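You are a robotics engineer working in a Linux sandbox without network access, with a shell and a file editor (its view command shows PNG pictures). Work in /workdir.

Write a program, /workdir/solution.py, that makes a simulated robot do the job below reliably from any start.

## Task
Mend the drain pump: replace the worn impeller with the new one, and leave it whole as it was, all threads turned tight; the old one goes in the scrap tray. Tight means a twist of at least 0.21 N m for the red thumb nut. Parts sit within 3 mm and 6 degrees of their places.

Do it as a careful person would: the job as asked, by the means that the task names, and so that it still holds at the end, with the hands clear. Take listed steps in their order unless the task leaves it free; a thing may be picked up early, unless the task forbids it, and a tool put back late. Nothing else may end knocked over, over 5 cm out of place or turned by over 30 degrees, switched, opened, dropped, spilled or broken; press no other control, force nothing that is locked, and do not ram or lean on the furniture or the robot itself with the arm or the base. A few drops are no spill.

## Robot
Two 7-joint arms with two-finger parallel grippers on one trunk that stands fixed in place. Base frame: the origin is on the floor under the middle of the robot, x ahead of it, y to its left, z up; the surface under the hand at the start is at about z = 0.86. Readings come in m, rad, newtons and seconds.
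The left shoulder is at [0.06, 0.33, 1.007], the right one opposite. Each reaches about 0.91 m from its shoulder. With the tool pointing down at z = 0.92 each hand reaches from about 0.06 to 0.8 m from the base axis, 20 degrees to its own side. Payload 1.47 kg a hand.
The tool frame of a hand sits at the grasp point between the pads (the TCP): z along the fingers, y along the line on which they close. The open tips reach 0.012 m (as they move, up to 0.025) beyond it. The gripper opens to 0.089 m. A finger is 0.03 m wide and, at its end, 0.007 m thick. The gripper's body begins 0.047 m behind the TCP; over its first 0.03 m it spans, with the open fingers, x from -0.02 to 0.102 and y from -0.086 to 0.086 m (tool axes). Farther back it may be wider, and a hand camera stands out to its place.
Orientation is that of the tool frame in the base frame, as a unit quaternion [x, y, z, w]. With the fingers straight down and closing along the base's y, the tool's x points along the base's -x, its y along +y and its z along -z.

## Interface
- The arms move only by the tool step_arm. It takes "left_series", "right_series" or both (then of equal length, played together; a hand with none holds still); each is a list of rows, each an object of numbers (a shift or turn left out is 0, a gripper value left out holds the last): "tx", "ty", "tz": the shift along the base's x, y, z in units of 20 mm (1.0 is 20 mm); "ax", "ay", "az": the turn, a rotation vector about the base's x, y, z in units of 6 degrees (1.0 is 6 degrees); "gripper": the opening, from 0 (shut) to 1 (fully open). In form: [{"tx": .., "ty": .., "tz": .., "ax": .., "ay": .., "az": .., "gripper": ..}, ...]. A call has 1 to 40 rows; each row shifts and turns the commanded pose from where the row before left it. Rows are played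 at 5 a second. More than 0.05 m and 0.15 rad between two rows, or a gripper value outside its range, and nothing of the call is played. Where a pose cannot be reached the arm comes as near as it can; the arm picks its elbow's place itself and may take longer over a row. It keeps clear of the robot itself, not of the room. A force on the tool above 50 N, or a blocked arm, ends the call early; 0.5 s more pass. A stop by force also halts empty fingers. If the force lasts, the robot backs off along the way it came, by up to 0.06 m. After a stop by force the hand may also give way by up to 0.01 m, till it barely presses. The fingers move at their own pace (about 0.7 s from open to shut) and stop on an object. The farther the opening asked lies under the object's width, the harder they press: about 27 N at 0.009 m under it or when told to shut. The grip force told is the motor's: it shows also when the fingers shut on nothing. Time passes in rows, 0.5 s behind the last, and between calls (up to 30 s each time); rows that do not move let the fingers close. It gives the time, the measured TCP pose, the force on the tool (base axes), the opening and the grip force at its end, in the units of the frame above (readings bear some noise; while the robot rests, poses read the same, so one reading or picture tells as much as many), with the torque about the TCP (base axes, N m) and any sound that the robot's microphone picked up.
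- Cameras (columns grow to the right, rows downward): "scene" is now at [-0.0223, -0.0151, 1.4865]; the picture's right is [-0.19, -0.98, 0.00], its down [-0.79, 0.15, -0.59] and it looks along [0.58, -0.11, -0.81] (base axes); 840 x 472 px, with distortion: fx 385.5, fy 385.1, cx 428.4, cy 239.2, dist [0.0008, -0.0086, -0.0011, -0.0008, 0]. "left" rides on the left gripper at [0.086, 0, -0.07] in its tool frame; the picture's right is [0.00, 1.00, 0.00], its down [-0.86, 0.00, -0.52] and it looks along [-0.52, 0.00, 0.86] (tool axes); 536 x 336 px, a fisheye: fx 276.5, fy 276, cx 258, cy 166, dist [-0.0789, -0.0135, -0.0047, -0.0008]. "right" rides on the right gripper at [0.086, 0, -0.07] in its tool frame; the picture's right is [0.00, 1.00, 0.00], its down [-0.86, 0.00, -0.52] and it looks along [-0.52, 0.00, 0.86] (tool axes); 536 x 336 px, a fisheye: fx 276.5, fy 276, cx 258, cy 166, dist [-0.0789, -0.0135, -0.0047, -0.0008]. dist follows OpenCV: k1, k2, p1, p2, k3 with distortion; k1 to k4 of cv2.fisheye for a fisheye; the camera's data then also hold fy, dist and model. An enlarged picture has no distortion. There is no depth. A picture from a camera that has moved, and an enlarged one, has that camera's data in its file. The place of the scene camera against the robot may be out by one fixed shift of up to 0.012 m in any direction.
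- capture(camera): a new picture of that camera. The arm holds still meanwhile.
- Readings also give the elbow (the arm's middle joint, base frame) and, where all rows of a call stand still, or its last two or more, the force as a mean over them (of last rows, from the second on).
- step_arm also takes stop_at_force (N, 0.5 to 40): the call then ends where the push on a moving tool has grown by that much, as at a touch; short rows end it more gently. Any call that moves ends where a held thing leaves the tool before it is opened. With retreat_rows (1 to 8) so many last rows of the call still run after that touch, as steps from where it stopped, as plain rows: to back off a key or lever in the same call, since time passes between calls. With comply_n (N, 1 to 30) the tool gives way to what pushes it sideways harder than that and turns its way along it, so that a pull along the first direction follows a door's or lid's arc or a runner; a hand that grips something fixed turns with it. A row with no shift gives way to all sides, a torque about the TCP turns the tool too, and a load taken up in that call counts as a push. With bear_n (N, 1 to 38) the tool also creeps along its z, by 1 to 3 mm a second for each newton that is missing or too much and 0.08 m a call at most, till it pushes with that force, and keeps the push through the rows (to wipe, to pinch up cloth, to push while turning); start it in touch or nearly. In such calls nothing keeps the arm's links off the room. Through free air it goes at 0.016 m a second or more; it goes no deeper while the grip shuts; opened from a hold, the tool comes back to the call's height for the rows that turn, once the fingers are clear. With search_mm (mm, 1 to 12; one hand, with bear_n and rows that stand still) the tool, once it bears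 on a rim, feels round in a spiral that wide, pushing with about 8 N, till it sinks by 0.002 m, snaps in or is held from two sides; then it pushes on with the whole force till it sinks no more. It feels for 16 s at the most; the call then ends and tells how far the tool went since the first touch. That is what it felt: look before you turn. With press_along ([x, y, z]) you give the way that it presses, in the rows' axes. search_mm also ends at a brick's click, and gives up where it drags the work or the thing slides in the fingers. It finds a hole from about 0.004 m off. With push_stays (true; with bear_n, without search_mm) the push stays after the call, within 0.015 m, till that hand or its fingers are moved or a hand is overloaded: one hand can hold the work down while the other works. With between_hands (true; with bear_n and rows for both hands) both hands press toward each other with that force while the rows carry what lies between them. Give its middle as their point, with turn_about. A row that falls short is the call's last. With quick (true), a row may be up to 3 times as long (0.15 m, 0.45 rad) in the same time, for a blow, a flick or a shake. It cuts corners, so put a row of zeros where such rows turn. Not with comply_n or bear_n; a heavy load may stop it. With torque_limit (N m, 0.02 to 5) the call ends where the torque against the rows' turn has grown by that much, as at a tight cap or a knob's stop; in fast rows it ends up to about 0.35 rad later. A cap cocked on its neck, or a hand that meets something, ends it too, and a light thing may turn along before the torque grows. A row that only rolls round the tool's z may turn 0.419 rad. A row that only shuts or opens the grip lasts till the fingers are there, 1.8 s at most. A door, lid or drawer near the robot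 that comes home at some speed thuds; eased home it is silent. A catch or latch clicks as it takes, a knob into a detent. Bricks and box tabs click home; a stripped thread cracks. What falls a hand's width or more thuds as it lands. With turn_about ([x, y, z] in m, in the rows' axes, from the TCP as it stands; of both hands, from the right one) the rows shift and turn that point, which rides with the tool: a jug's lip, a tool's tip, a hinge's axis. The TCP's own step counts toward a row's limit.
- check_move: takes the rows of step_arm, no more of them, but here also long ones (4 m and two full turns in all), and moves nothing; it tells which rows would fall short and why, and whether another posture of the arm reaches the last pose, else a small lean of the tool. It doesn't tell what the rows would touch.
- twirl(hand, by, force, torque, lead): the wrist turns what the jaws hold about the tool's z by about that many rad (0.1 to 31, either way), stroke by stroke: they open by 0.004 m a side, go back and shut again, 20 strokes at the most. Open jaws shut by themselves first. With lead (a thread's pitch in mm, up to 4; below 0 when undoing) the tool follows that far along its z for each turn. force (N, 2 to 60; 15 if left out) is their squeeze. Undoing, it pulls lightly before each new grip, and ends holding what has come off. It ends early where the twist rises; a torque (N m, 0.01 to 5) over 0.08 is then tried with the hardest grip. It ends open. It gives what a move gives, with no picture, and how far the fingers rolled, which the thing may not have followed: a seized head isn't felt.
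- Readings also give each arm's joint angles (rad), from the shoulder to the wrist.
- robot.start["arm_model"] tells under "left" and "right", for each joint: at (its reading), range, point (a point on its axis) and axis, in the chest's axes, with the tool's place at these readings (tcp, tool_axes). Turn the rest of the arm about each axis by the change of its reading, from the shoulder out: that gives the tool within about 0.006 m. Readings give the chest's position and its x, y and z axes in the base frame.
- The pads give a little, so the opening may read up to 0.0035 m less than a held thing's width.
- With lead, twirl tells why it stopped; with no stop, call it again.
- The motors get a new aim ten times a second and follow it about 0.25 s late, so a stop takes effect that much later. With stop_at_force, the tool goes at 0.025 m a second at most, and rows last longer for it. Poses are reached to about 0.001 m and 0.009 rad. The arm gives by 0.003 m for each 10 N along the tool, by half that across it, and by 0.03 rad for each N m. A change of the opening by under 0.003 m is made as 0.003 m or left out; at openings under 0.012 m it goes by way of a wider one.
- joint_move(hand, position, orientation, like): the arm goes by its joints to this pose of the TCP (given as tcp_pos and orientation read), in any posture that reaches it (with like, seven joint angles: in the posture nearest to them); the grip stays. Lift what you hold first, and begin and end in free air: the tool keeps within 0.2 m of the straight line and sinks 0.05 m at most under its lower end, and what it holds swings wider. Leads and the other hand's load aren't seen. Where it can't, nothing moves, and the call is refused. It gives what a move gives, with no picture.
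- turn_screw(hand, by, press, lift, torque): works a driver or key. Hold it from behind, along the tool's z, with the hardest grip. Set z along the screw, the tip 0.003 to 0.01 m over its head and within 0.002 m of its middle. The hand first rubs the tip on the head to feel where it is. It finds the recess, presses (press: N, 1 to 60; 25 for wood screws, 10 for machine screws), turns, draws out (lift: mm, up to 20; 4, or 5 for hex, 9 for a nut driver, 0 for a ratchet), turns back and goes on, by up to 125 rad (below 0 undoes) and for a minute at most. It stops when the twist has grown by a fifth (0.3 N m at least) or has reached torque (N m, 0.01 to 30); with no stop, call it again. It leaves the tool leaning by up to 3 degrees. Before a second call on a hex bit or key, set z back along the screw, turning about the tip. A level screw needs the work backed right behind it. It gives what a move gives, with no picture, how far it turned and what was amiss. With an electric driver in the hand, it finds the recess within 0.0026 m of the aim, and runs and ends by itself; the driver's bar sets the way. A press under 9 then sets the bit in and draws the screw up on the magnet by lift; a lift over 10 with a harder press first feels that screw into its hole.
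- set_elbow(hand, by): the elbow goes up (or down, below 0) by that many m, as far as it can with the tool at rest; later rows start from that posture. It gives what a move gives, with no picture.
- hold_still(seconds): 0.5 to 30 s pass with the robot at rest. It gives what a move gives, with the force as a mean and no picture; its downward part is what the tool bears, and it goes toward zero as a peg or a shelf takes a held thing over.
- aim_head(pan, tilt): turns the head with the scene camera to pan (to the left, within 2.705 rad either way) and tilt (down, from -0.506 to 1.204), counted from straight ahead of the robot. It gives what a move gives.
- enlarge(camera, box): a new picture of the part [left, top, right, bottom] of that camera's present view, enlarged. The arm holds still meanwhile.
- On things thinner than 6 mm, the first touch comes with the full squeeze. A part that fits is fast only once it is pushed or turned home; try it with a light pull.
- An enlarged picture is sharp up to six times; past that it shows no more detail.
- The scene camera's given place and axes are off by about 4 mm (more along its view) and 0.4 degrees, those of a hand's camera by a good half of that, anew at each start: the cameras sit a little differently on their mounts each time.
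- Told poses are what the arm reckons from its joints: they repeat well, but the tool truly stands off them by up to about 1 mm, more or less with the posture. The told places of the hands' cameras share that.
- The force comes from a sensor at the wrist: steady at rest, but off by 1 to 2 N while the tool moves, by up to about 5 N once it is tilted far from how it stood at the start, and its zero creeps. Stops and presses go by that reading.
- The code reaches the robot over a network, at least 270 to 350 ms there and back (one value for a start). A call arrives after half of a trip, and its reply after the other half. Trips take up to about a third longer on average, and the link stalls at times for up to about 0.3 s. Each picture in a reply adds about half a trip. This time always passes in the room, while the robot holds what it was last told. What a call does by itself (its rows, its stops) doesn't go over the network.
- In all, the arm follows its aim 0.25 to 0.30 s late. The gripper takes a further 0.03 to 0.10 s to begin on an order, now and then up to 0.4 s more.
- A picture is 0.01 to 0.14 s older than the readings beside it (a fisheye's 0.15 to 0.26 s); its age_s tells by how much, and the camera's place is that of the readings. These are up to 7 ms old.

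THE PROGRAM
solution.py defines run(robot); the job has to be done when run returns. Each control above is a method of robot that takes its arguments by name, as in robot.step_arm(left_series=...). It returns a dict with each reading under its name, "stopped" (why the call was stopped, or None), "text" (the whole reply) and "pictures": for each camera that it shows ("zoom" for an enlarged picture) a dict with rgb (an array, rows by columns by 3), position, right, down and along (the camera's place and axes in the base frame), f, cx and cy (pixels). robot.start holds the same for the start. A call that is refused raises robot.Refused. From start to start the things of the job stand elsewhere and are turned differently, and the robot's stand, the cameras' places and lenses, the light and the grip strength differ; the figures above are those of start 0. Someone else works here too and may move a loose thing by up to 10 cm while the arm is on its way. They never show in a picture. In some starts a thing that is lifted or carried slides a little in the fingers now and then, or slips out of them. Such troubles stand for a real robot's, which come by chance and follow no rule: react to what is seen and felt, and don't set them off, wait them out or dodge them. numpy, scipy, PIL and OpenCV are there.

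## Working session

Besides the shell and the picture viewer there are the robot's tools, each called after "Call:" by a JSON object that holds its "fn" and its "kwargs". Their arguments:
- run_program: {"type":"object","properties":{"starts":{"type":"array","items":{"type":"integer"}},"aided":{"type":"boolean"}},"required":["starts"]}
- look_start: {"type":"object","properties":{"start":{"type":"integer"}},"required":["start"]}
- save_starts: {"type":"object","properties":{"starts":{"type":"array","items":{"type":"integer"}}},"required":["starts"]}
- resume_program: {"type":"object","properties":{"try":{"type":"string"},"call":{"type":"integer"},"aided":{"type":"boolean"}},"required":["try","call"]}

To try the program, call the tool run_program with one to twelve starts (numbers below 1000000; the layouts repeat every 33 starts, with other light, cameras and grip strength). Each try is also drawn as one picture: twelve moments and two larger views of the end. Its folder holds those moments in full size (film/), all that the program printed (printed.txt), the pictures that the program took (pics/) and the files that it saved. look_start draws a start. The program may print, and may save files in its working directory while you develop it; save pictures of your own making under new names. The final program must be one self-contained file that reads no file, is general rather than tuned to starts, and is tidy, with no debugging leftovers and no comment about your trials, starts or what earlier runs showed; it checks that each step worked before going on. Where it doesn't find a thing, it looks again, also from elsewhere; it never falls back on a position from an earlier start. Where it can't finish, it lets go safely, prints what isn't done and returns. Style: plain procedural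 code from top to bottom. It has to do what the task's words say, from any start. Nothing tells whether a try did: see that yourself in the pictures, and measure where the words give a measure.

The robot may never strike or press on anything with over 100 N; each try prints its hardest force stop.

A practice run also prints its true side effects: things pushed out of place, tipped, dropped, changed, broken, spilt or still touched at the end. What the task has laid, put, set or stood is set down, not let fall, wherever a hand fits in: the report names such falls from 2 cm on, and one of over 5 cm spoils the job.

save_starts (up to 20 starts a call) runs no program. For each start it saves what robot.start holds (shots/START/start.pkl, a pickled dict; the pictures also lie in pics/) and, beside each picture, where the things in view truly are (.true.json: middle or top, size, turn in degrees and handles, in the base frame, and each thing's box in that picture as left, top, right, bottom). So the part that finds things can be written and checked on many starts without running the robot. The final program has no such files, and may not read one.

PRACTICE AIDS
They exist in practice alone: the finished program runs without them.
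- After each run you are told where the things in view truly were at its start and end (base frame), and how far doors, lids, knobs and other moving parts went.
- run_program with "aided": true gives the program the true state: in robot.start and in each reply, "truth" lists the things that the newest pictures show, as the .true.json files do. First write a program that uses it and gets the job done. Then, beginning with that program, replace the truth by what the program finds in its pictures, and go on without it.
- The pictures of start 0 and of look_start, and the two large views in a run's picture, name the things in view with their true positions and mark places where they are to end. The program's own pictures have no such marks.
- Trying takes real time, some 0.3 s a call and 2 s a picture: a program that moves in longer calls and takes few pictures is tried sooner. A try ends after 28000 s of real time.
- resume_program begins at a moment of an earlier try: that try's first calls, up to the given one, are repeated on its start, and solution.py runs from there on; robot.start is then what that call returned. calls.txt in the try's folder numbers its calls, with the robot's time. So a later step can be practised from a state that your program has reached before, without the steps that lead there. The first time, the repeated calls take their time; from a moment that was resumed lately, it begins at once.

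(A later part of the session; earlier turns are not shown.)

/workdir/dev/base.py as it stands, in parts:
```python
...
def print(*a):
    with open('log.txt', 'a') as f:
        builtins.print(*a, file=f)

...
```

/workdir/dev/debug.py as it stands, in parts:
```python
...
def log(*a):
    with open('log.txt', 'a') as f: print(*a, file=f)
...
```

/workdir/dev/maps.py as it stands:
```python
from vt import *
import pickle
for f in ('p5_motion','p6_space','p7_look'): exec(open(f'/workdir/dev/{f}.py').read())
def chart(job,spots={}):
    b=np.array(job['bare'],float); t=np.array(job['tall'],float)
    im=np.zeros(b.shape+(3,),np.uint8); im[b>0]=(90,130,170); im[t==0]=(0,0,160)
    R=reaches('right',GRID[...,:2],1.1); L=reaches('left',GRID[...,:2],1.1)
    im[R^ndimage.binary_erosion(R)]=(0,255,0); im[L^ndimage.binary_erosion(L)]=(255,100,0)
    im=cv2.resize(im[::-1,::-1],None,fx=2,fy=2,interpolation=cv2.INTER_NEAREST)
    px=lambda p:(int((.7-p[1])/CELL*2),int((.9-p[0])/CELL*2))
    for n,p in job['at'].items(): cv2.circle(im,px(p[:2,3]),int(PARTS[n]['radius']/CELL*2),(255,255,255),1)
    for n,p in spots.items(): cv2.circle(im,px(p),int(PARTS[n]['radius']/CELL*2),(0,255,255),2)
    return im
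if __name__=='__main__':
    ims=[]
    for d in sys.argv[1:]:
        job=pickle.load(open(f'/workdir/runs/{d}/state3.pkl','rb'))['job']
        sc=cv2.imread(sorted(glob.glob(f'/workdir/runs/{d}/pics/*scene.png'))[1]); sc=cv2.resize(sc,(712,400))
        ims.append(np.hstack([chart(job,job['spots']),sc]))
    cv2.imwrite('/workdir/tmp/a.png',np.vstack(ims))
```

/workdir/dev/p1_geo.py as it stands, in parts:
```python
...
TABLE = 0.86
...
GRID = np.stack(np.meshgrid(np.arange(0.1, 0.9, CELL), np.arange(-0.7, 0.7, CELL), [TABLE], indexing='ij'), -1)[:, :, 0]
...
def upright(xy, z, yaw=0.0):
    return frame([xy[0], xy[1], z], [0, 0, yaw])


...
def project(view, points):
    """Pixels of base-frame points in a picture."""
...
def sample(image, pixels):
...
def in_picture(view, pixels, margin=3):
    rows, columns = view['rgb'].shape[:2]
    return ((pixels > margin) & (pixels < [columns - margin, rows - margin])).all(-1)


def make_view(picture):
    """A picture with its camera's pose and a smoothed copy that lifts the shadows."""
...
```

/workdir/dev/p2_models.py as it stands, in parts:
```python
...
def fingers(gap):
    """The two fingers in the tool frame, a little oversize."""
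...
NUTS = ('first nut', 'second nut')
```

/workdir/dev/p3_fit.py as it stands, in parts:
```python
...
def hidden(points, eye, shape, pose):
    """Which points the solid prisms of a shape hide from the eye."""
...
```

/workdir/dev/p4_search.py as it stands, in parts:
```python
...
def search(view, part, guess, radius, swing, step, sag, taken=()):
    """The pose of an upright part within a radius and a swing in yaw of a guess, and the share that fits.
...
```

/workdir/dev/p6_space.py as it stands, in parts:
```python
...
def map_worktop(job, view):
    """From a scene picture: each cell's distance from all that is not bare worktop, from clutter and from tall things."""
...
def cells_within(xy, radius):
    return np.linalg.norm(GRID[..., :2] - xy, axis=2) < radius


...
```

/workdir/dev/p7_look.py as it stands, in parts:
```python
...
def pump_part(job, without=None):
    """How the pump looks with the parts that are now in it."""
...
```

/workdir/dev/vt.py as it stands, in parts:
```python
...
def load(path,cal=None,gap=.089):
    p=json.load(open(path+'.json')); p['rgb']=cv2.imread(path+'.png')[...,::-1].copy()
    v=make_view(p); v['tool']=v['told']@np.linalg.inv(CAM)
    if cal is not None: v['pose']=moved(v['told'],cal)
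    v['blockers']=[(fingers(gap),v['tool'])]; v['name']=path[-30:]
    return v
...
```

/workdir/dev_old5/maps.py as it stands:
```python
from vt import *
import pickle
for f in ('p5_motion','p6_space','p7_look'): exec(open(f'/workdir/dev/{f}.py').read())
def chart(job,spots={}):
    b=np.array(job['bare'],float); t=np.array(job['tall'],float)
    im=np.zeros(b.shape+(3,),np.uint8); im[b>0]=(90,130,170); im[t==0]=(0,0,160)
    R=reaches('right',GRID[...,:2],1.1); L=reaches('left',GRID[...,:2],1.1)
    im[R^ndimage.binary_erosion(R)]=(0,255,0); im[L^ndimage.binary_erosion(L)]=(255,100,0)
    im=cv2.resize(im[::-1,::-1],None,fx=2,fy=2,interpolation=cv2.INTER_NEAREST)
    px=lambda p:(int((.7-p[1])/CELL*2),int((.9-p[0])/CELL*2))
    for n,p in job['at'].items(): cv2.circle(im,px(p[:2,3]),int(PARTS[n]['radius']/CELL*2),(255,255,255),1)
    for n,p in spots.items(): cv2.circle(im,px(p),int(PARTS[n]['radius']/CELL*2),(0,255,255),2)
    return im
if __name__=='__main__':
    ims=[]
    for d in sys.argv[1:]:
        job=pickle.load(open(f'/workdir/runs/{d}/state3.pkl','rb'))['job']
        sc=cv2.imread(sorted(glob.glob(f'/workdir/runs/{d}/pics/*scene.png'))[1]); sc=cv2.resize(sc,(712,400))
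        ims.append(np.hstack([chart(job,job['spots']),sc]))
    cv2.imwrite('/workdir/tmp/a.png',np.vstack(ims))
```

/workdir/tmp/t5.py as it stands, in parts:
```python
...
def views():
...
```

```bash
cd /workdir/dev; cat > ../tmp/t9.py <<'E'
import sys; sys.path.insert(0,'/workdir/dev')
from maps import *
ims=[]
for d in sys.argv[1:]:
    job=pickle.load(open(f'/workdir/runs/{d}/state2.pkl','rb'))['job']
    print(d, job['front'])
    sc=cv2.imread(sorted(glob.glob(f'/workdir/runs/{d}/pics/*scene.png'))[1]); sc=cv2.resize(sc,(712,400))
    ims.append(np.hstack([chart(job,job['plan']),sc]))
cv2.imwrite('/workdir/tmp/a.png',np.vstack(ims))
E
python ../tmp/t9.py 032_start252 032_start216; sed -n '/^def wood_colour/,/^def [a-v]/p' p3_fit.py p4_search.py
```

```text
032_start252 0.12800000000000003
032_start216 0.27200000000000013
def wood_colour(view, points):
    """Which points on the worktop show the colour of its wood, and how bright they are."""
    pixels = project(view, points)
    red, green, blue = np.moveaxis(np.log(sample(cv2.blur(view['rgb'], (2, 2)), pixels).astype(np.float32) + 6), -1, 0)
    warm, hue = red - blue, red - green - 0.36 * (red - blue)
    seen = in_picture(view, pixels)
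    likely = seen & (warm > 0.25) & (abs(hue) < 0.12) & (green > 3.8)
    if not likely.any():
        return likely, green
    typical = np.median(warm[likely])
    return seen & (warm > typical - 0.3) & (warm < typical + 0.5) & (abs(hue - np.median(hue[likely])) < 0.1), green
```

View /workdir/tmp/a.png

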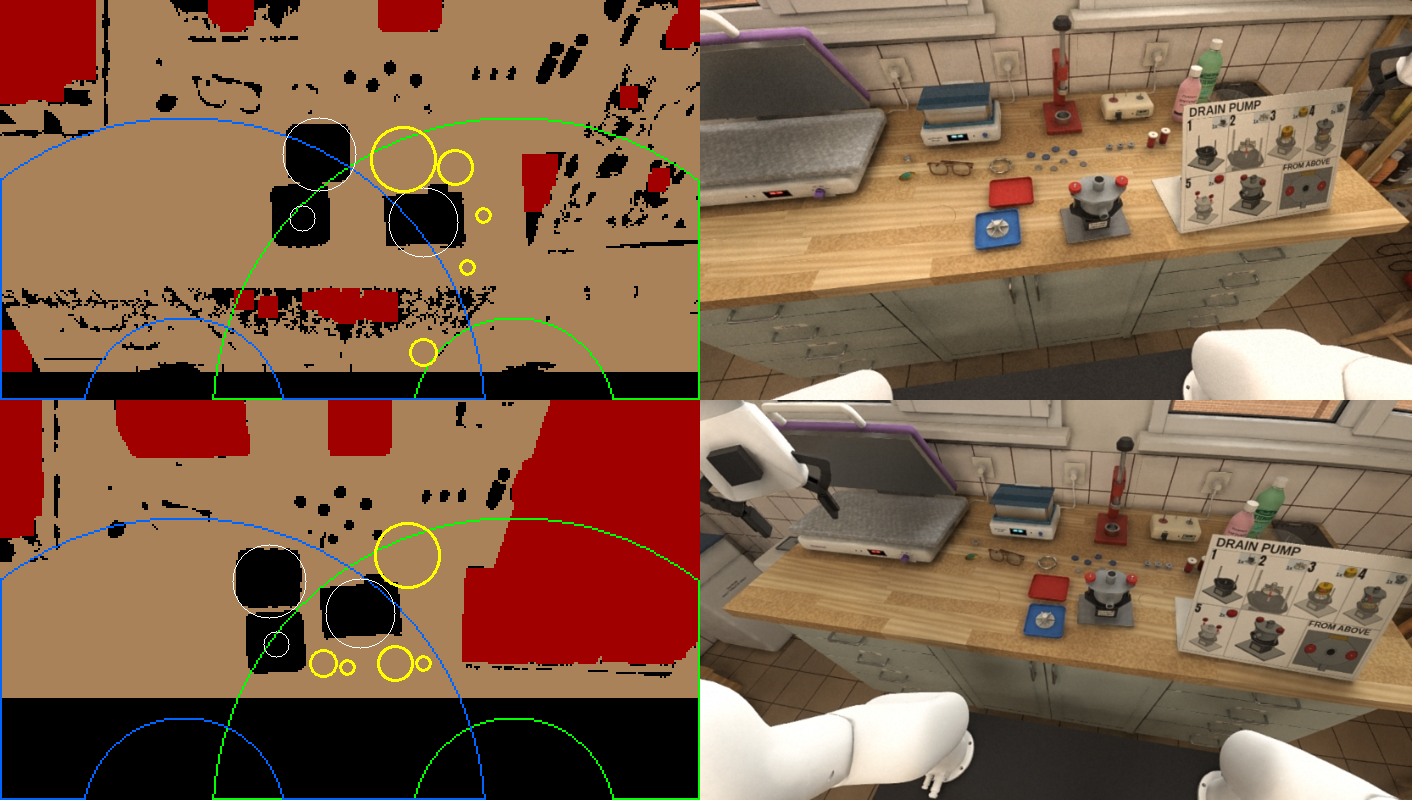

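```bash
cd /workdir; cat tmp/t6.py; cat dev/vt.py | head -60; ls shots | wc -l; cat dev/rec.py | head -40
```

```text
import sys; sys.path.insert(0,'/workdir/dev'); sys.path.insert(0,'/workdir/tmp')
from t5 import *
import time
vt.record=lambda *a: None
bad=0; sh=[]; t0=time.time()
for i,(run,v,tr) in enumerate(views()):
    if i%2!=int(sys.argv[1]): continue
    job=dict(at={},fitted=dict.fromkeys(('worn impeller','strainer','cover')+NUTS,0.0),held=None,lost=set()); r=[]
    for n,tn in (('pump','drain pump motor'),('tray','drain scrap'),('new impeller','new impeller')):
        p,s=scan(job,v,n,(0.5,0),0.42,0.004); t=[t for t in tr if t['name']==tn][0]
        e=np.linalg.norm(p[:2,3]-t.get('centre',t.get('top'))[:2]); r+=[s,e]
        if e>.03 or s<.7: print(run,n,round(s,2),round(e,3))
    sh.append(r)
print(len(sh),np.min(sh,0).round(3),np.max(sh,0).round(3),(time.time()-t0)/len(sh))
import json,glob,sys
for f in ('p1_geo','p2_models','p3_fit','p4_search','p5_motion','p6_space','p7_look','p8_job'): exec(open(f'/workdir/dev/{f}.py').read())
cal4=np.load('/workdir/tmp/cal4.npy')[:6]
CAM=np.eye(4); CAM[:3,3]=[.086,0,-.07]; a_=math.atan2(.516,.857); CAM[:3,:3]=np.array([[0,1,0],[-math.cos(a_),0,-math.sin(a_)],[-math.sin(a_),0,math.cos(a_)]]).T
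def load(path,cal=None,gap=.089):
    p=json.load(open(path+'.json')); p['rgb']=cv2.imread(path+'.png')[...,::-1].copy()
    v=make_view(p); v['tool']=v['told']@np.linalg.inv(CAM)
    if cal is not None: v['pose']=moved(v['told'],cal)
    v['blockers']=[(fingers(gap),v['tool'])]; v['name']=path[-30:]
    return v
def pic(f,gap=.089):
    r,n=f.split('/'); return load(glob.glob(f'/workdir/runs/{r}_start*/pics/{n}_*.png')[0][:-4],cal4,gap)
def draw(v,shape,pose,k=1.5,txt=''):
    im=cv2.resize(v['rgb'][...,::-1],None,fx=k,fy=k,interpolation=cv2.INTER_CUBIC)
    e=find_edges(v,shape,pose,.0006)
    if e is not None:
        m=misfit(e,pose); uv=project(v,apply(pose,e['points']))
        for q,r,w in zip(uv,m,e['weight']):
            cv2.circle(im,tuple(int(x) for x in np.round(((q+.5)*k-.5)*16)),20,(0,200,0) if abs(r)<.45 and w>.2 else (255,0,255),-1,cv2.LINE_AA,4)
    cv2.putText(im,txt,(3,16),0,.55,(255,255,0),2)
    n=int(536*k); c=np.zeros((n,n,3),np.uint8); c[:im.shape[0],:im.shape[1]]=im[:n,:n]; return c
def mont(ims,cols,out='/workdir/tmp/a.png'):
    ims=list(ims)
    while len(ims)%cols: ims.append(np.zeros_like(ims[0]))
    cv2.imwrite(out,np.vstack([np.hstack(ims[i:i+cols]) for i in range(0,len(ims),cols)]))
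def record(*a): print('  rec',a[1],a[2],round(a[-1],2),np.round(a[-2][:3,3],4), 'yaw',round(math.degrees(yaw_of(a[-2]))),'tilt',round(math.degrees(tilt_of(a[-2])),1))
def log(*a): print(*a)
33
from vt import *
import pickle
def records(d):
    out=[]
    with open(f'/workdir/runs/{d}/rec.pkl','rb') as f:
        while True:
            try: r=pickle.load(f)
            except EOFError: break
            v=dict(r['view']); v['rgb']=cv2.imdecode(r['jpg'],1)[...,::-1].copy()
            v['soft']=cv2.GaussianBlur(np.sqrt(v['rgb'].astype(np.float32)+12),(0,0),.8); r['view']=v; r['run']=d; out.append(r)
    return out
if __name__=='__main__':
    # rec.py cols scale run:n,n,n ... (n with r = raw)
    ims=[]; k=float(sys.argv[2])
    for a in sys.argv[3:]:
        d,ns=a.split(':'); R={r['n']:r for r in records(d)}
        for n in ns.split(','):
            r=R[int(n.rstrip('r'))]
            if n.endswith('r'):
                im=cv2.resize(r['view']['rgb'][...,::-1],None,fx=k,fy=k,interpolation=cv2.INTER_CUBIC); N=int(536*k); c=np.zeros((N,N,3),np.uint8); c[:im.shape[0],:im.shape[1]]=im[:N,:N]; ims.append(c)
            else: ims.append(draw(r['view'],r['shape'],r['pose'],k,f"{d} {n} {r['tag']} {r['name']} {r['share']:.2f}"))
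    mont(ims,int(sys.argv[1]))
```

```bash
cd /workdir; cat tmp/t5.py; cat > tmp/w1.py <<'E'
import sys; sys.path.insert(0,'/workdir/dev'); sys.path.insert(0,'/workdir/tmp')
from t5 import *
import collections
V=list(views()); print(len(V))
pickle.dump([(r,{k:x for k,x in v.items() if k!='soft'},t) for r,v,t in V],open('/workdir/tmp/scenes.pkl','wb'))
print(collections.Counter(r[:3] for r,_,_ in V))
print(V[-1][2][:3]); print(sorted({t['name'] for _,_,tr in V for t in tr}))
E
python tmp/w1.py | cut -c1-1500
```

```text
import sys; sys.path.insert(0,'/workdir/dev')
from rec import *
import vt
S=pickle.load(open('/workdir/tmp/surveys.pkl','rb'))
def views():
    for s in S:
        v=dict(s['view']); v['rgb']=cv2.imdecode(s['jpg'],1)[...,::-1].copy()
        v['soft']=cv2.GaussianBlur(np.sqrt(v['rgb'].astype(np.float32)+12),(0,0),.8)
        yield s['run'],v,s['truth']
    for k in range(33):
        st=pickle.load(open(f'/workdir/shots/{k}/start.pkl','rb'))
        tr=json.load(open(glob.glob(f'/workdir/shots/{k}/pics/*scene*.true.json')[0])); tr=tr if isinstance(tr,list) else tr['things']
        yield f'shot{k}',make_view(st['pictures']['scene']),tr
if __name__=='__main__':
  name=sys.argv[1]; tn={'pump':'drain pump motor','tray':'drain scrap'}.get(name,name)
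  job=dict(at={},fitted=dict.fromkeys(('worn impeller','strainer','cover')+NUTS,0.0),held=None,lost=set())
  part=part_of(job,name); res=[]
  for run,v,tr in views():
    t=[t for t in tr if t['name']==tn]
    if not t: continue
    c=np.array(t[0].get('centre',t[0].get('top'))[:2])
    guess=upright((.5,0),TABLE+.004*('imp' in name),bearing('right',(.5,0))-math.pi/2); step=.004
    swing=part['period']/2
    turns=np.linspace(-swing,swing,2*math.ceil(swing*part['radius']/step/1.5)+1)
    poses=[turned_to(guess,yaw_of(guess)+x) for x in turns]
    sh=shifts_round(guess[:2,3],.42,step,[])
    d=np.linalg.norm(sh[:,:2]+guess[:2,3]-c,axis=1)
    mask=colour_mask(v,part['colour']); out=[]
    for sel in (d<.03,d>=.05):
        fits=[fit_pose([v],part['shape'],p,p@frame([0,0,.7*part['height']]),[.01,.01,.002,.002,.002,.1],(1.5*step,step,step/2,.0006)) for p in likely_poses(v,part,poses,sh[sel],step)]
        p,s=best_of(fits)
        px=project(v,apply(p,np.array(part['probes'])/1000))
        col=(sample(mask,px)*in_picture(v,px)).mean()
        out+=[s,col,*p[:2,3]]
    res.append(out)
    if out[0]-out[4]<.2: print(run,np.round(out,2))
  res=np.array(res); print(len(res),'true share',np.percentile(res[:,0],[0,5,50]).round(2),'col',np.percentile(res[:,1],[0,5,50]).round(2),'false share',np.percentile(res[:,4],[50,95,100]).round(2),'col',np.percentile(res[:,5],[50,95,100]).round(2))
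97
Counter({'sho': 33, '026': 12, '027': 12, '028': 12, '029': 12, '030': 12, '021': 4})
[{'name': 'drain pump motor', 'centre': [0.443, -0.144, 0.934], 'size': [0.16, 0.11, 0.148], 'yaw': -80.0, 'tilt': 0, 'foot_top_z': [0.86, 1.008], 'box': [435, 204, 510, 273]}, {'name': 'new impeller', 'centre': [0.402, 0.22, 0.877], 'size': [0.054, 0.054, 0.026], 'yaw': 83.0, 'tilt': 0, 'foot_top_z': [0.864, 0.89], 'box': [309, 259, 333, 280]}, {'name': 'pump cover', 'centre': [0.432, -0.146, 0.976], 'size': [0.128, 0.102, 0.076], 'yaw': -80.0, 'tilt': 0, 'foot_top_z': [0.938, 1.014], 'box': [448, 201, 507, 248]}]
['button back', 'button press ram', 'cloth button shell', 'drain pump motor', 'drain scrap', 'empty bobbin', 'folded glasses', 'ironing press dial', 'measuring jug', 'new impeller', 'press plate', 'pump cover', 'pump leaflet', 'red thread spool', 'red thumb nut', 'scrap tray', 'silver bangle', 'softener bottle', 'softener bottle cap', 'spares dish']
```

```bash
cd /workdir; cat > tmp/w1.py <<'E'
import sys,re; sys.path.insert(0,'/workdir/dev'); sys.path.insert(0,'/workdir/tmp')
from rec import *
import os
out=[]
for d in sorted(os.listdir('/workdir/runs')):
    if not os.path.exists(f'/workdir/runs/{d}/rec.pkl') or d<'021': continue
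    with open(f'/workdir/runs/{d}/rec.pkl','rb') as f:
        try: r=pickle.load(f)
        except EOFError: continue
    if r['tag']!='scan' or r['jpg'] is None or not any(t['name']=='drain pump motor' for t in r['truth']): continue
    n=int(re.search(r'start(\d+)',d).group(1))
    if any(o['start']==n and o['run'][0]=='0' for o in out): continue
    out.append(dict(run=d,start=n,view=r['view'],jpg=r['jpg'],truth=r['truth']))
for k in sorted(map(int,os.listdir('/workdir/shots'))):
    st=pickle.load(open(f'/workdir/shots/{k}/start.pkl','rb'))
    tr=json.load(open(glob.glob(f'/workdir/shots/{k}/pics/*scene*.true.json')[0])); tr=tr if isinstance(tr,list) else tr['things']
    v=make_view(st['pictures']['scene'])
    out.append(dict(run=f'shot{k}',start=k,view={a:b for a,b in v.items() if a not in('rgb','soft')},jpg=cv2.imencode('.jpg',v['rgb'][...,::-1],[cv2.IMWRITE_JPEG_QUALITY,97])[1],truth=tr))
pickle.dump(out,open('/workdir/tmp/scenes.pkl','wb')); print(len(out))
E
python tmp/w1.py
cat > tmp/w2.py <<'E'
import sys; sys.path.insert(0,'/workdir/dev')
from rec import *
def scenes():
    for s in pickle.load(open('/workdir/tmp/scenes.pkl','rb')):
        v=dict(s['view']); v['rgb']=cv2.imdecode(s['jpg'],1)[...,::-1].copy(); v['blockers']=[]
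        tr={t['name']:t for t in s['truth']}
        job=dict(at={},fitted=dict.fromkeys(('worn impeller','strainer','cover')+NUTS,0.0),held=None,lost=set())
        for n,tn in (('pump','drain pump motor'),('tray','drain scrap'),('new impeller','new impeller')):
            if tn in tr: t=tr[tn]; job['at'][n]=upright(t.get('centre',t.get('top')),TABLE,math.radians(t['yaw']))
        if len(job['at'])==3: yield s['run'],s['start'],v,job,tr
if __name__=='__main__':
    R=[]
    for run,n,v,job,tr in scenes():
        map_worktop(job,v); R.append((run,n%33,job['front'],(job['tall']==0).sum(),job['at']['tray'][0,3]))
    med={L:(np.median([r[2] for r in R if r[1]==L]),np.median([r[3] for r in R if r[1]==L])) for L in range(33)}
    pickle.dump(med,open('/workdir/tmp/fronts.pkl','wb'))
    print({L:round(m[0],3) for L,m in med.items()})
    for r in R:
        if abs(r[2]-med[r[1]][0])>.012 or not .6<r[3]/med[r[1]][1]<1.5: print(r,med[r[1]])
E
python tmp/w2.py
```

```text
111
{0: np.float64(0.182), 1: np.float64(0.28), 2: np.float64(0.324), 3: np.float64(0.232), 4: np.float64(0.184), 5: np.float64(0.276), 6: np.float64(0.178), 7: np.float64(0.276), 8: np.float64(0.272), 9: np.float64(0.234), 10: np.float64(0.226), 11: np.float64(0.18), 12: np.float64(0.274), 13: np.float64(0.232), 14: np.float64(0.184), 15: np.float64(0.324), 16: np.float64(0.226), 17: np.float64(0.272), 18: np.float64(0.27), 19: np.float64(0.318), 20: np.float64(0.228), 21: np.float64(0.32), 22: np.float64(0.184), 23: np.float64(0.228), 24: np.float64(0.274), 25: np.float64(0.184), 26: np.float64(0.18), 27: np.float64(0.182), 28: np.float64(0.228), 29: np.float64(0.23), 30: np.float64(0.244), 31: np.float64(0.274), 32: np.float64(0.224)}
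('027_start67', 1, np.float64(0.2680000000000001), np.int64(18292), np.float64(0.535)) (np.float64(0.28000000000000014), np.float64(17863.0))
('027_start72', 6, np.float64(0.1920000000000001), np.int64(11077), np.float64(0.435)) (np.float64(0.17800000000000007), np.float64(12331.0))
('028_start112', 13, np.float64(0.2200000000000001), np.int64(19882), np.float64(0.485)) (np.float64(0.23200000000000012), np.float64(19946.0))
('028_start115', 16, np.float64(0.24000000000000013), np.int64(18946), np.float64(0.485)) (np.float64(0.22600000000000012), np.float64(18694.0))
('029_start129', 30, np.float64(0.22800000000000012), np.int64(15133), np.float64(0.485)) (np.float64(0.24400000000000013), np.float64(15133.0))
('029_start153', 21, np.float64(0.3320000000000002), np.int64(12009), np.float64(0.585)) (np.float64(0.3200000000000002), np.float64(12009.0))
('031_start221', 23, np.float64(0.2160000000000001), np.int64(13818), np.float64(0.489)) (np.float64(0.22800000000000012), np.float64(14032.0))
('031_start223', 25, np.float64(0.17200000000000007), np.int64(9763), np.float64(0.435)) (np.float64(0.18400000000000008), np.float64(10205.5))
('032_start232', 1, np.float64(0.2680000000000001), np.int64(19645), np.float64(0.535)) (np.float64(0.28000000000000014), np.float64(17863.0))
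('032_start252', 21, np.float64(0.12800000000000003), np.int64(4680), np.float64(0.585)) (np.float64(0.3200000000000002), np.float64(12009.0))
('032_start253', 22, np.float64(0.17200000000000007), np.int64(16914), np.float64(0.431)) (np.float64(0.18400000000000008), np.float64(16914.0))
('shot24', 24, np.float64(0.28800000000000014), np.int64(18182), np.float64(0.535)) (np.float64(0.27400000000000013), np.float64(18222.5))
('shot32', 32, np.float64(0.13600000000000004), np.int64(15790), np.float64(0.48)) (np.float64(0.22400000000000012), np.float64(15790.0))
```

Call:
{"fn": "save_starts", "kwargs": {"starts": [5000,5001,5002,5003,5004,5005,5006,5007,5008,5009,5010,5011,5012,5013,5014,5015,5016,5017,5018,5019]}}

```text
shots/5000: start.pkl, pics/000_scene.true.json, pics/000_right.true.json, pics/000_left.true.json
shots/5001: start.pkl, pics/000_scene.true.json, pics/000_right.true.json, pics/000_left.true.json
shots/5002: start.pkl, pics/000_scene.true.json, pics/000_right.true.json, pics/000_left.true.json
shots/5003: start.pkl, pics/000_scene.true.json, pics/000_right.true.json, pics/000_left.true.json
shots/5004: start.pkl, pics/000_scene.true.json, pics/000_right.true.json, pics/000_left.true.json
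shots/5005: start.pkl, pics/000_scene.true.json, pics/000_right.true.json, pics/000_left.true.json
shots/5006: start.pkl, pics/000_scene.true.json, pics/000_right.true.json, pics/000_left.true.json
shots/5007: start.pkl, pics/000_scene.true.json, pics/000_right.true.json, pics/000_left.true.json
shots/5008: start.pkl, pics/000_scene.true.json, pics/000_right.true.json, pics/000_left.true.json
shots/5009: start.pkl, pics/000_scene.true.json, pics/000_right.true.json, pics/000_left.true.json
shots/5010: start.pkl, pics/000_scene.true.json, pics/000_right.true.json, pics/000_left.true.json
shots/5011: start.pkl, pics/000_scene.true.json, pics/000_right.true.json, pics/000_left.true.json
shots/5012: start.pkl, pics/000_scene.true.json, pics/000_right.true.json, pics/000_left.true.json
shots/5013: start.pkl, pics/000_scene.true.json, pics/000_right.true.json, pics/000_left.true.json
shots/5014: start.pkl, pics/000_scene.true.json, pics/000_right.true.json, pics/000_left.true.json
shots/5015: start.pkl, pics/000_scene.true.json, pics/000_right.true.json, pics/000_left.true.json
shots/5016: start.pkl, pics/000_scene.true.json, pics/000_right.true.json, pics/000_left.true.json
shots/5017: start.pkl, pics/000_scene.true.json, pics/000_right.true.json, pics/000_left.true.json
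shots/5018: start.pkl, pics/000_scene.true.json, pics/000_right.true.json, pics/000_left.true.json
shots/5019: start.pkl, pics/000_scene.true.json, pics/000_right.true.json, pics/000_left.true.json
```

Call:
{"fn": "save_starts", "kwargs": {"starts": [5020,5021,5022,5023,5024,5025,5026,5027,5028,5029,5030,5031,5032,5033,5034,5035,5036,5037,5038,5039]}}

```text
shots/5020: start.pkl, pics/000_scene.true.json, pics/000_right.true.json, pics/000_left.true.json
shots/5021: start.pkl, pics/000_scene.true.json, pics/000_right.true.json, pics/000_left.true.json
shots/5022: start.pkl, pics/000_scene.true.json, pics/000_right.true.json, pics/000_left.true.json
shots/5023: start.pkl, pics/000_scene.true.json, pics/000_right.true.json, pics/000_left.true.json
shots/5024: start.pkl, pics/000_scene.true.json, pics/000_right.true.json, pics/000_left.true.json
shots/5025: start.pkl, pics/000_scene.true.json, pics/000_right.true.json, pics/000_left.true.json
shots/5026: start.pkl, pics/000_scene.true.json, pics/000_right.true.json, pics/000_left.true.json
shots/5027: start.pkl, pics/000_scene.true.json, pics/000_right.true.json, pics/000_left.true.json
shots/5028: start.pkl, pics/000_scene.true.json, pics/000_right.true.json, pics/000_left.true.json
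shots/5029: start.pkl, pics/000_scene.true.json, pics/000_right.true.json, pics/000_left.true.json
shots/5030: start.pkl, pics/000_scene.true.json, pics/000_right.true.json, pics/000_left.true.json
shots/5031: start.pkl, pics/000_scene.true.json, pics/000_right.true.json, pics/000_left.true.json
shots/5032: start.pkl, pics/000_scene.true.json, pics/000_right.true.json, pics/000_left.true.json
shots/5033: start.pkl, pics/000_scene.true.json, pics/000_right.true.json, pics/000_left.true.json
shots/5034: start.pkl, pics/000_scene.true.json, pics/000_right.true.json, pics/000_left.true.json
shots/5035: start.pkl, pics/000_scene.true.json, pics/000_right.true.json, pics/000_left.true.json
shots/5036: start.pkl, pics/000_scene.true.json, pics/000_right.true.json, pics/000_left.true.json
shots/5037: start.pkl, pics/000_scene.true.json, pics/000_right.true.json, pics/000_left.true.json
shots/5038: start.pkl, pics/000_scene.true.json, pics/000_right.true.json, pics/000_left.true.json
shots/5039: start.pkl, pics/000_scene.true.json, pics/000_right.true.json, pics/000_left.true.json
```

Call:
{"fn": "save_starts", "kwargs": {"starts": [5040,5041,5042,5043,5044,5045,5046,5047,5048,5049,5050,5051,5052,5053,5054,5055,5056,5057,5058,5059]}}

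```text
shots/5040: start.pkl, pics/000_scene.true.json, pics/000_right.true.json, pics/000_left.true.json
shots/5041: start.pkl, pics/000_scene.true.json, pics/000_right.true.json, pics/000_left.true.json
shots/5042: start.pkl, pics/000_scene.true.json, pics/000_right.true.json, pics/000_left.true.json
shots/5043: start.pkl, pics/000_scene.true.json, pics/000_right.true.json, pics/000_left.true.json
shots/5044: start.pkl, pics/000_scene.true.json, pics/000_right.true.json, pics/000_left.true.json
shots/5045: start.pkl, pics/000_scene.true.json, pics/000_right.true.json, pics/000_left.true.json
shots/5046: start.pkl, pics/000_scene.true.json, pics/000_right.true.json, pics/000_left.true.json
shots/5047: start.pkl, pics/000_scene.true.json, pics/000_right.true.json, pics/000_left.true.json
shots/5048: start.pkl, pics/000_scene.true.json, pics/000_right.true.json, pics/000_left.true.json
shots/5049: start.pkl, pics/000_scene.true.json, pics/000_right.true.json, pics/000_left.true.json
shots/5050: start.pkl, pics/000_scene.true.json, pics/000_right.true.json, pics/000_left.true.json
shots/5051: start.pkl, pics/000_scene.true.json, pics/000_right.true.json, pics/000_left.true.json
shots/5052: start.pkl, pics/000_scene.true.json, pics/000_right.true.json, pics/000_left.true.json
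shots/5053: start.pkl, pics/000_scene.true.json, pics/000_right.true.json, pics/000_left.true.json
shots/5054: start.pkl, pics/000_scene.true.json, pics/000_right.true.json, pics/000_left.true.json
shots/5055: start.pkl, pics/000_scene.true.json, pics/000_right.true.json, pics/000_left.true.json
shots/5056: start.pkl, pics/000_scene.true.json, pics/000_right.true.json, pics/000_left.true.json
shots/5057: start.pkl, pics/000_scene.true.json, pics/000_right.true.json, pics/000_left.true.json
shots/5058: start.pkl, pics/000_scene.true.json, pics/000_right.true.json, pics/000_left.true.json
shots/5059: start.pkl, pics/000_scene.true.json, pics/000_right.true.json, pics/000_left.true.json
```

Call:
{"fn": "save_starts", "kwargs": {"starts": [5060,5061,5062,5063,5064,5065,5066,5067,5068,5069,5070,5071,5072,5073,5074,5075,5076,5077,5078,5079]}}

```text
shots/5060: start.pkl, pics/000_scene.true.json, pics/000_right.true.json, pics/000_left.true.json
shots/5061: start.pkl, pics/000_scene.true.json, pics/000_right.true.json, pics/000_left.true.json
shots/5062: start.pkl, pics/000_scene.true.json, pics/000_right.true.json, pics/000_left.true.json
shots/5063: start.pkl, pics/000_scene.true.json, pics/000_right.true.json, pics/000_left.true.json
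shots/5064: start.pkl, pics/000_scene.true.json, pics/000_right.true.json, pics/000_left.true.json
shots/5065: start.pkl, pics/000_scene.true.json, pics/000_right.true.json, pics/000_left.true.json
shots/5066: start.pkl, pics/000_scene.true.json, pics/000_right.true.json, pics/000_left.true.json
shots/5067: start.pkl, pics/000_scene.true.json, pics/000_right.true.json, pics/000_left.true.json
shots/5068: start.pkl, pics/000_scene.true.json, pics/000_right.true.json, pics/000_left.true.json
shots/5069: start.pkl, pics/000_scene.true.json, pics/000_right.true.json, pics/000_left.true.json
shots/5070: start.pkl, pics/000_scene.true.json, pics/000_right.true.json, pics/000_left.true.json
shots/5071: start.pkl, pics/000_scene.true.json, pics/000_right.true.json, pics/000_left.true.json
shots/5072: start.pkl, pics/000_scene.true.json, pics/000_right.true.json, pics/000_left.true.json
shots/5073: start.pkl, pics/000_scene.true.json, pics/000_right.true.json, pics/000_left.true.json
shots/5074: start.pkl, pics/000_scene.true.json, pics/000_right.true.json, pics/000_left.true.json
shots/5075: start.pkl, pics/000_scene.true.json, pics/000_right.true.json, pics/000_left.true.json
shots/5076: start.pkl, pics/000_scene.true.json, pics/000_right.true.json, pics/000_left.true.json
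shots/5077: start.pkl, pics/000_scene.true.json, pics/000_right.true.json, pics/000_left.true.json
shots/5078: start.pkl, pics/000_scene.true.json, pics/000_right.true.json, pics/000_left.true.json
shots/5079: start.pkl, pics/000_scene.true.json, pics/000_right.true.json, pics/000_left.true.json
```

Call:
{"fn": "save_starts", "kwargs": {"starts": [5080,5081,5082,5083,5084,5085,5086,5087,5088,5089,5090,5091,5092,5093,5094,5095,5096,5097,5098,5099]}}

```text
shots/5080: start.pkl, pics/000_scene.true.json, pics/000_right.true.json, pics/000_left.true.json
shots/5081: start.pkl, pics/000_scene.true.json, pics/000_right.true.json, pics/000_left.true.json
shots/5082: start.pkl, pics/000_scene.true.json, pics/000_right.true.json, pics/000_left.true.json
shots/5083: start.pkl, pics/000_scene.true.json, pics/000_right.true.json, pics/000_left.true.json
shots/5084: start.pkl, pics/000_scene.true.json, pics/000_right.true.json, pics/000_left.true.json
shots/5085: start.pkl, pics/000_scene.true.json, pics/000_right.true.json, pics/000_left.true.json
shots/5086: start.pkl, pics/000_scene.true.json, pics/000_right.true.json, pics/000_left.true.json
shots/5087: start.pkl, pics/000_scene.true.json, pics/000_right.true.json, pics/000_left.true.json
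shots/5088: start.pkl, pics/000_scene.true.json, pics/000_right.true.json, pics/000_left.true.json
shots/5089: start.pkl, pics/000_scene.true.json, pics/000_right.true.json, pics/000_left.true.json
shots/5090: start.pkl, pics/000_scene.true.json, pics/000_right.true.json, pics/000_left.true.json
shots/5091: start.pkl, pics/000_scene.true.json, pics/000_right.true.json, pics/000_left.true.json
shots/5092: start.pkl, pics/000_scene.true.json, pics/000_right.true.json, pics/000_left.true.json
shots/5093: start.pkl, pics/000_scene.true.json, pics/000_right.true.json, pics/000_left.true.json
shots/5094: start.pkl, pics/000_scene.true.json, pics/000_right.true.json, pics/000_left.true.json
shots/5095: start.pkl, pics/000_scene.true.json, pics/000_right.true.json, pics/000_left.true.json
shots/5096: start.pkl, pics/000_scene.true.json, pics/000_right.true.json, pics/000_left.true.json
shots/5097: start.pkl, pics/000_scene.true.json, pics/000_right.true.json, pics/000_left.true.json
shots/5098: start.pkl, pics/000_scene.true.json, pics/000_right.true.json, pics/000_left.true.json
shots/5099: start.pkl, pics/000_scene.true.json, pics/000_right.true.json, pics/000_left.true.json
```

```bash
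cd /workdir; python tmp/w1.py; cat > tmp/w3.py <<'E'
import sys; sys.path.insert(0,'/workdir/tmp')
from w2 import *
med=pickle.load(open('/workdir/tmp/fronts.pkl','rb'))
FR={L:round((m[0]-.18)/.047)*.047+.181 for L,m in med.items()}
def feats(v,pts):
    px=project(v,pts); r,g,b=np.moveaxis(np.log(sample(cv2.blur(v['rgb'],(2,2)),px).astype(np.float32)+6),-1,0)
    return r-b,r-g-.36*(r-b),g,in_picture(v,px)
if __name__=='__main__':
  R=[]
  for run,n,v,job,tr in scenes():
    w,h,g,seen=feats(v,GRID); f=FR[n%33]; pump=job['at']['pump'][:2,3]; X=GRID[...,0]; Y=GRID[...,1]
    near=np.zeros_like(seen)
    for nm in job['at']: near|=cells_within(job['at'][nm][:2,3],.13)
    for nm in job['at']: near&=~cells_within(job['at'][nm][:2,3],.085)
    ref=np.median(w[near&seen]); rh=np.median(h[near&seen]); rg=np.median(g[near&seen])
    wood=seen&(X>f+.04)&(X<f+.09)&(Y>pump[1]-.12)&(Y<.4)
    for nm in job['at']: wood&=~cells_within(job['at'][nm][:2,3],.1)
    cup=seen&(X<f-.015)&(X>f-.06)&(abs(Y-pump[1]-.1)<.4)
    lf=tr.get('pump leaflet'); 
    if lf: leaf=seen&cells_within(np.array(lf['centre'][:2])+[.06,0],.1)
    pc=lambda a,m,q: np.percentile(a[m],q) if m.sum()>20 else np.nan*np.array(q)
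    R.append([ref,rh,rg,*(pc(w,wood,[25,90])-ref),*(pc(w,cup,[50,90])-ref),*(pc(h,cup,[50,90])-rh),*(pc(g,cup,[50,90])-rg),*((pc(w,leaf,[50,80])-ref) if lf else [np.nan]*2),*(pc(h,wood,[10,90])-rh)])
    if run in('032_start252','shot32'): print(run,np.round(R[-1],2))
  R=np.array(R); names='ref rh rg wood25 wood90 cupw50 cupw90 cuph50 cuph90 cupg50 cupg90 leaf50 leaf80 woodh10 woodh90'.split()
  for i,nm in enumerate(names): print(nm,np.nanpercentile(R[:,i],[0,2,10,50,90,98,100]).round(2))
E
python tmp/w3.py
```

```text
211
032_start252 [ 0.66  0.01  5.05 -0.08  0.08 -0.37 -0.33 -0.04 -0.03 -0.39 -0.32 -0.35
 -0.32 -0.01  0.01]
shot32 [ 0.58  0.04  5.    0.07  0.14 -0.3  -0.27 -0.03 -0.01 -0.69 -0.53 -0.32
 -0.29 -0.01  0.01]
ref [0.2  0.34 0.39 0.5  0.59 0.64 0.69]
rh [-0.05 -0.04 -0.02  0.01  0.03  0.04  0.1 ]
rg [4.54 4.63 4.71 4.91 5.08 5.18 5.3 ]
wood25 [-0.1  -0.07 -0.04  0.01  0.04  0.06  0.07]
wood90 [0.06 0.07 0.08 0.09 0.11 0.12 0.22]
cupw50 [-0.44 -0.42 -0.41 -0.36 -0.33 -0.31 -0.3 ]
cupw90 [-0.41 -0.4  -0.38 -0.33 -0.29 -0.27 -0.27]
cuph50 [-0.06 -0.06 -0.05 -0.04 -0.03 -0.02 -0.01]
cuph90 [-0.05 -0.05 -0.04 -0.03  0.01  0.02  0.03]
cupg50 [-0.89 -0.79 -0.68 -0.41 -0.15 -0.08 -0.05]
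cupg90 [-0.62 -0.53 -0.43 -0.14  0.52  0.74  0.79]
leaf50 [-0.45 -0.42 -0.4  -0.36 -0.32 -0.31 -0.28]
leaf80 [-0.44 -0.4  -0.38 -0.34 -0.31 -0.28 -0.2 ]
woodh10 [-0.03 -0.02 -0.02 -0.01 -0.01 -0.   -0.  ]
woodh90 [0.   0.   0.01 0.01 0.02 0.02 0.02]
```

```bash
cd /workdir; python - <<'E'
import glob
for p in ('dev/p3_fit.py','dev/p4_search.py'):
    s=open(p).read()
    if 'def wood_colour' in s: print(p)
E
cat > tmp/w4.py <<'E'
import sys; sys.path.insert(0,'/workdir/tmp')
from w3 import *
R=[]
for d in sorted(glob.glob('/workdir/runs/03[12]*')+glob.glob('/workdir/runs/02[89]*')):
    try: job=pickle.load(open(d+'/state1.pkl','rb'))['job']
    except: continue
    if '252' in d: continue
    bare=np.array(job['bare'],float)
    for f in sorted(glob.glob(d+'/pics/*_right.json')+glob.glob(d+'/pics/*_left.json')):
        if f.split('/')[-1].startswith('000'): continue
        v=load(f[:-5],None,.03)
        if v['tool'][2,3]>1.15: continue
        cells=cells_within(v['tool'][:2,3],.13)&(bare>.012)
        w,h,g,seen=feats(v,GRID[cells])
        seen&=~hidden(GRID[cells],v['pose'][:3,3],fingers(.03),v['tool'])&~hidden(GRID[cells],v['pose'][:3,3],pump_part(job)['shape'],job['at']['pump'])
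        if seen.sum()<300: continue
        m=np.median(w[seen]); dd=w[seen]-m
        R.append([m,*[((dd<a)&(dd>=b)).mean() for a,b in((-.1,-.15),(-.15,-.2),(-.2,-.25),(-.25,-.3),(-.3,-9),(9,.3))]])
        if R[-1][3]+R[-1][4]>.06: print(f[14:],np.round(R[-1],2))
R=np.array(R); print(len(R)); print(np.percentile(R,[0,5,50,90,99,100],axis=0).round(3))
E
python tmp/w4.py
```

```text
dev/p4_search.py
240
[[0.359 0.    0.    0.    0.    0.    0.   ]
 [0.393 0.001 0.    0.    0.    0.    0.   ]
 [0.519 0.022 0.002 0.001 0.    0.001 0.   ]
 [0.607 0.089 0.01  0.004 0.004 0.244 0.177]
 [0.714 0.139 0.055 0.009 0.014 0.374 0.289]
 [0.739 0.164 0.075 0.021 0.025 0.422 0.36 ]]
```

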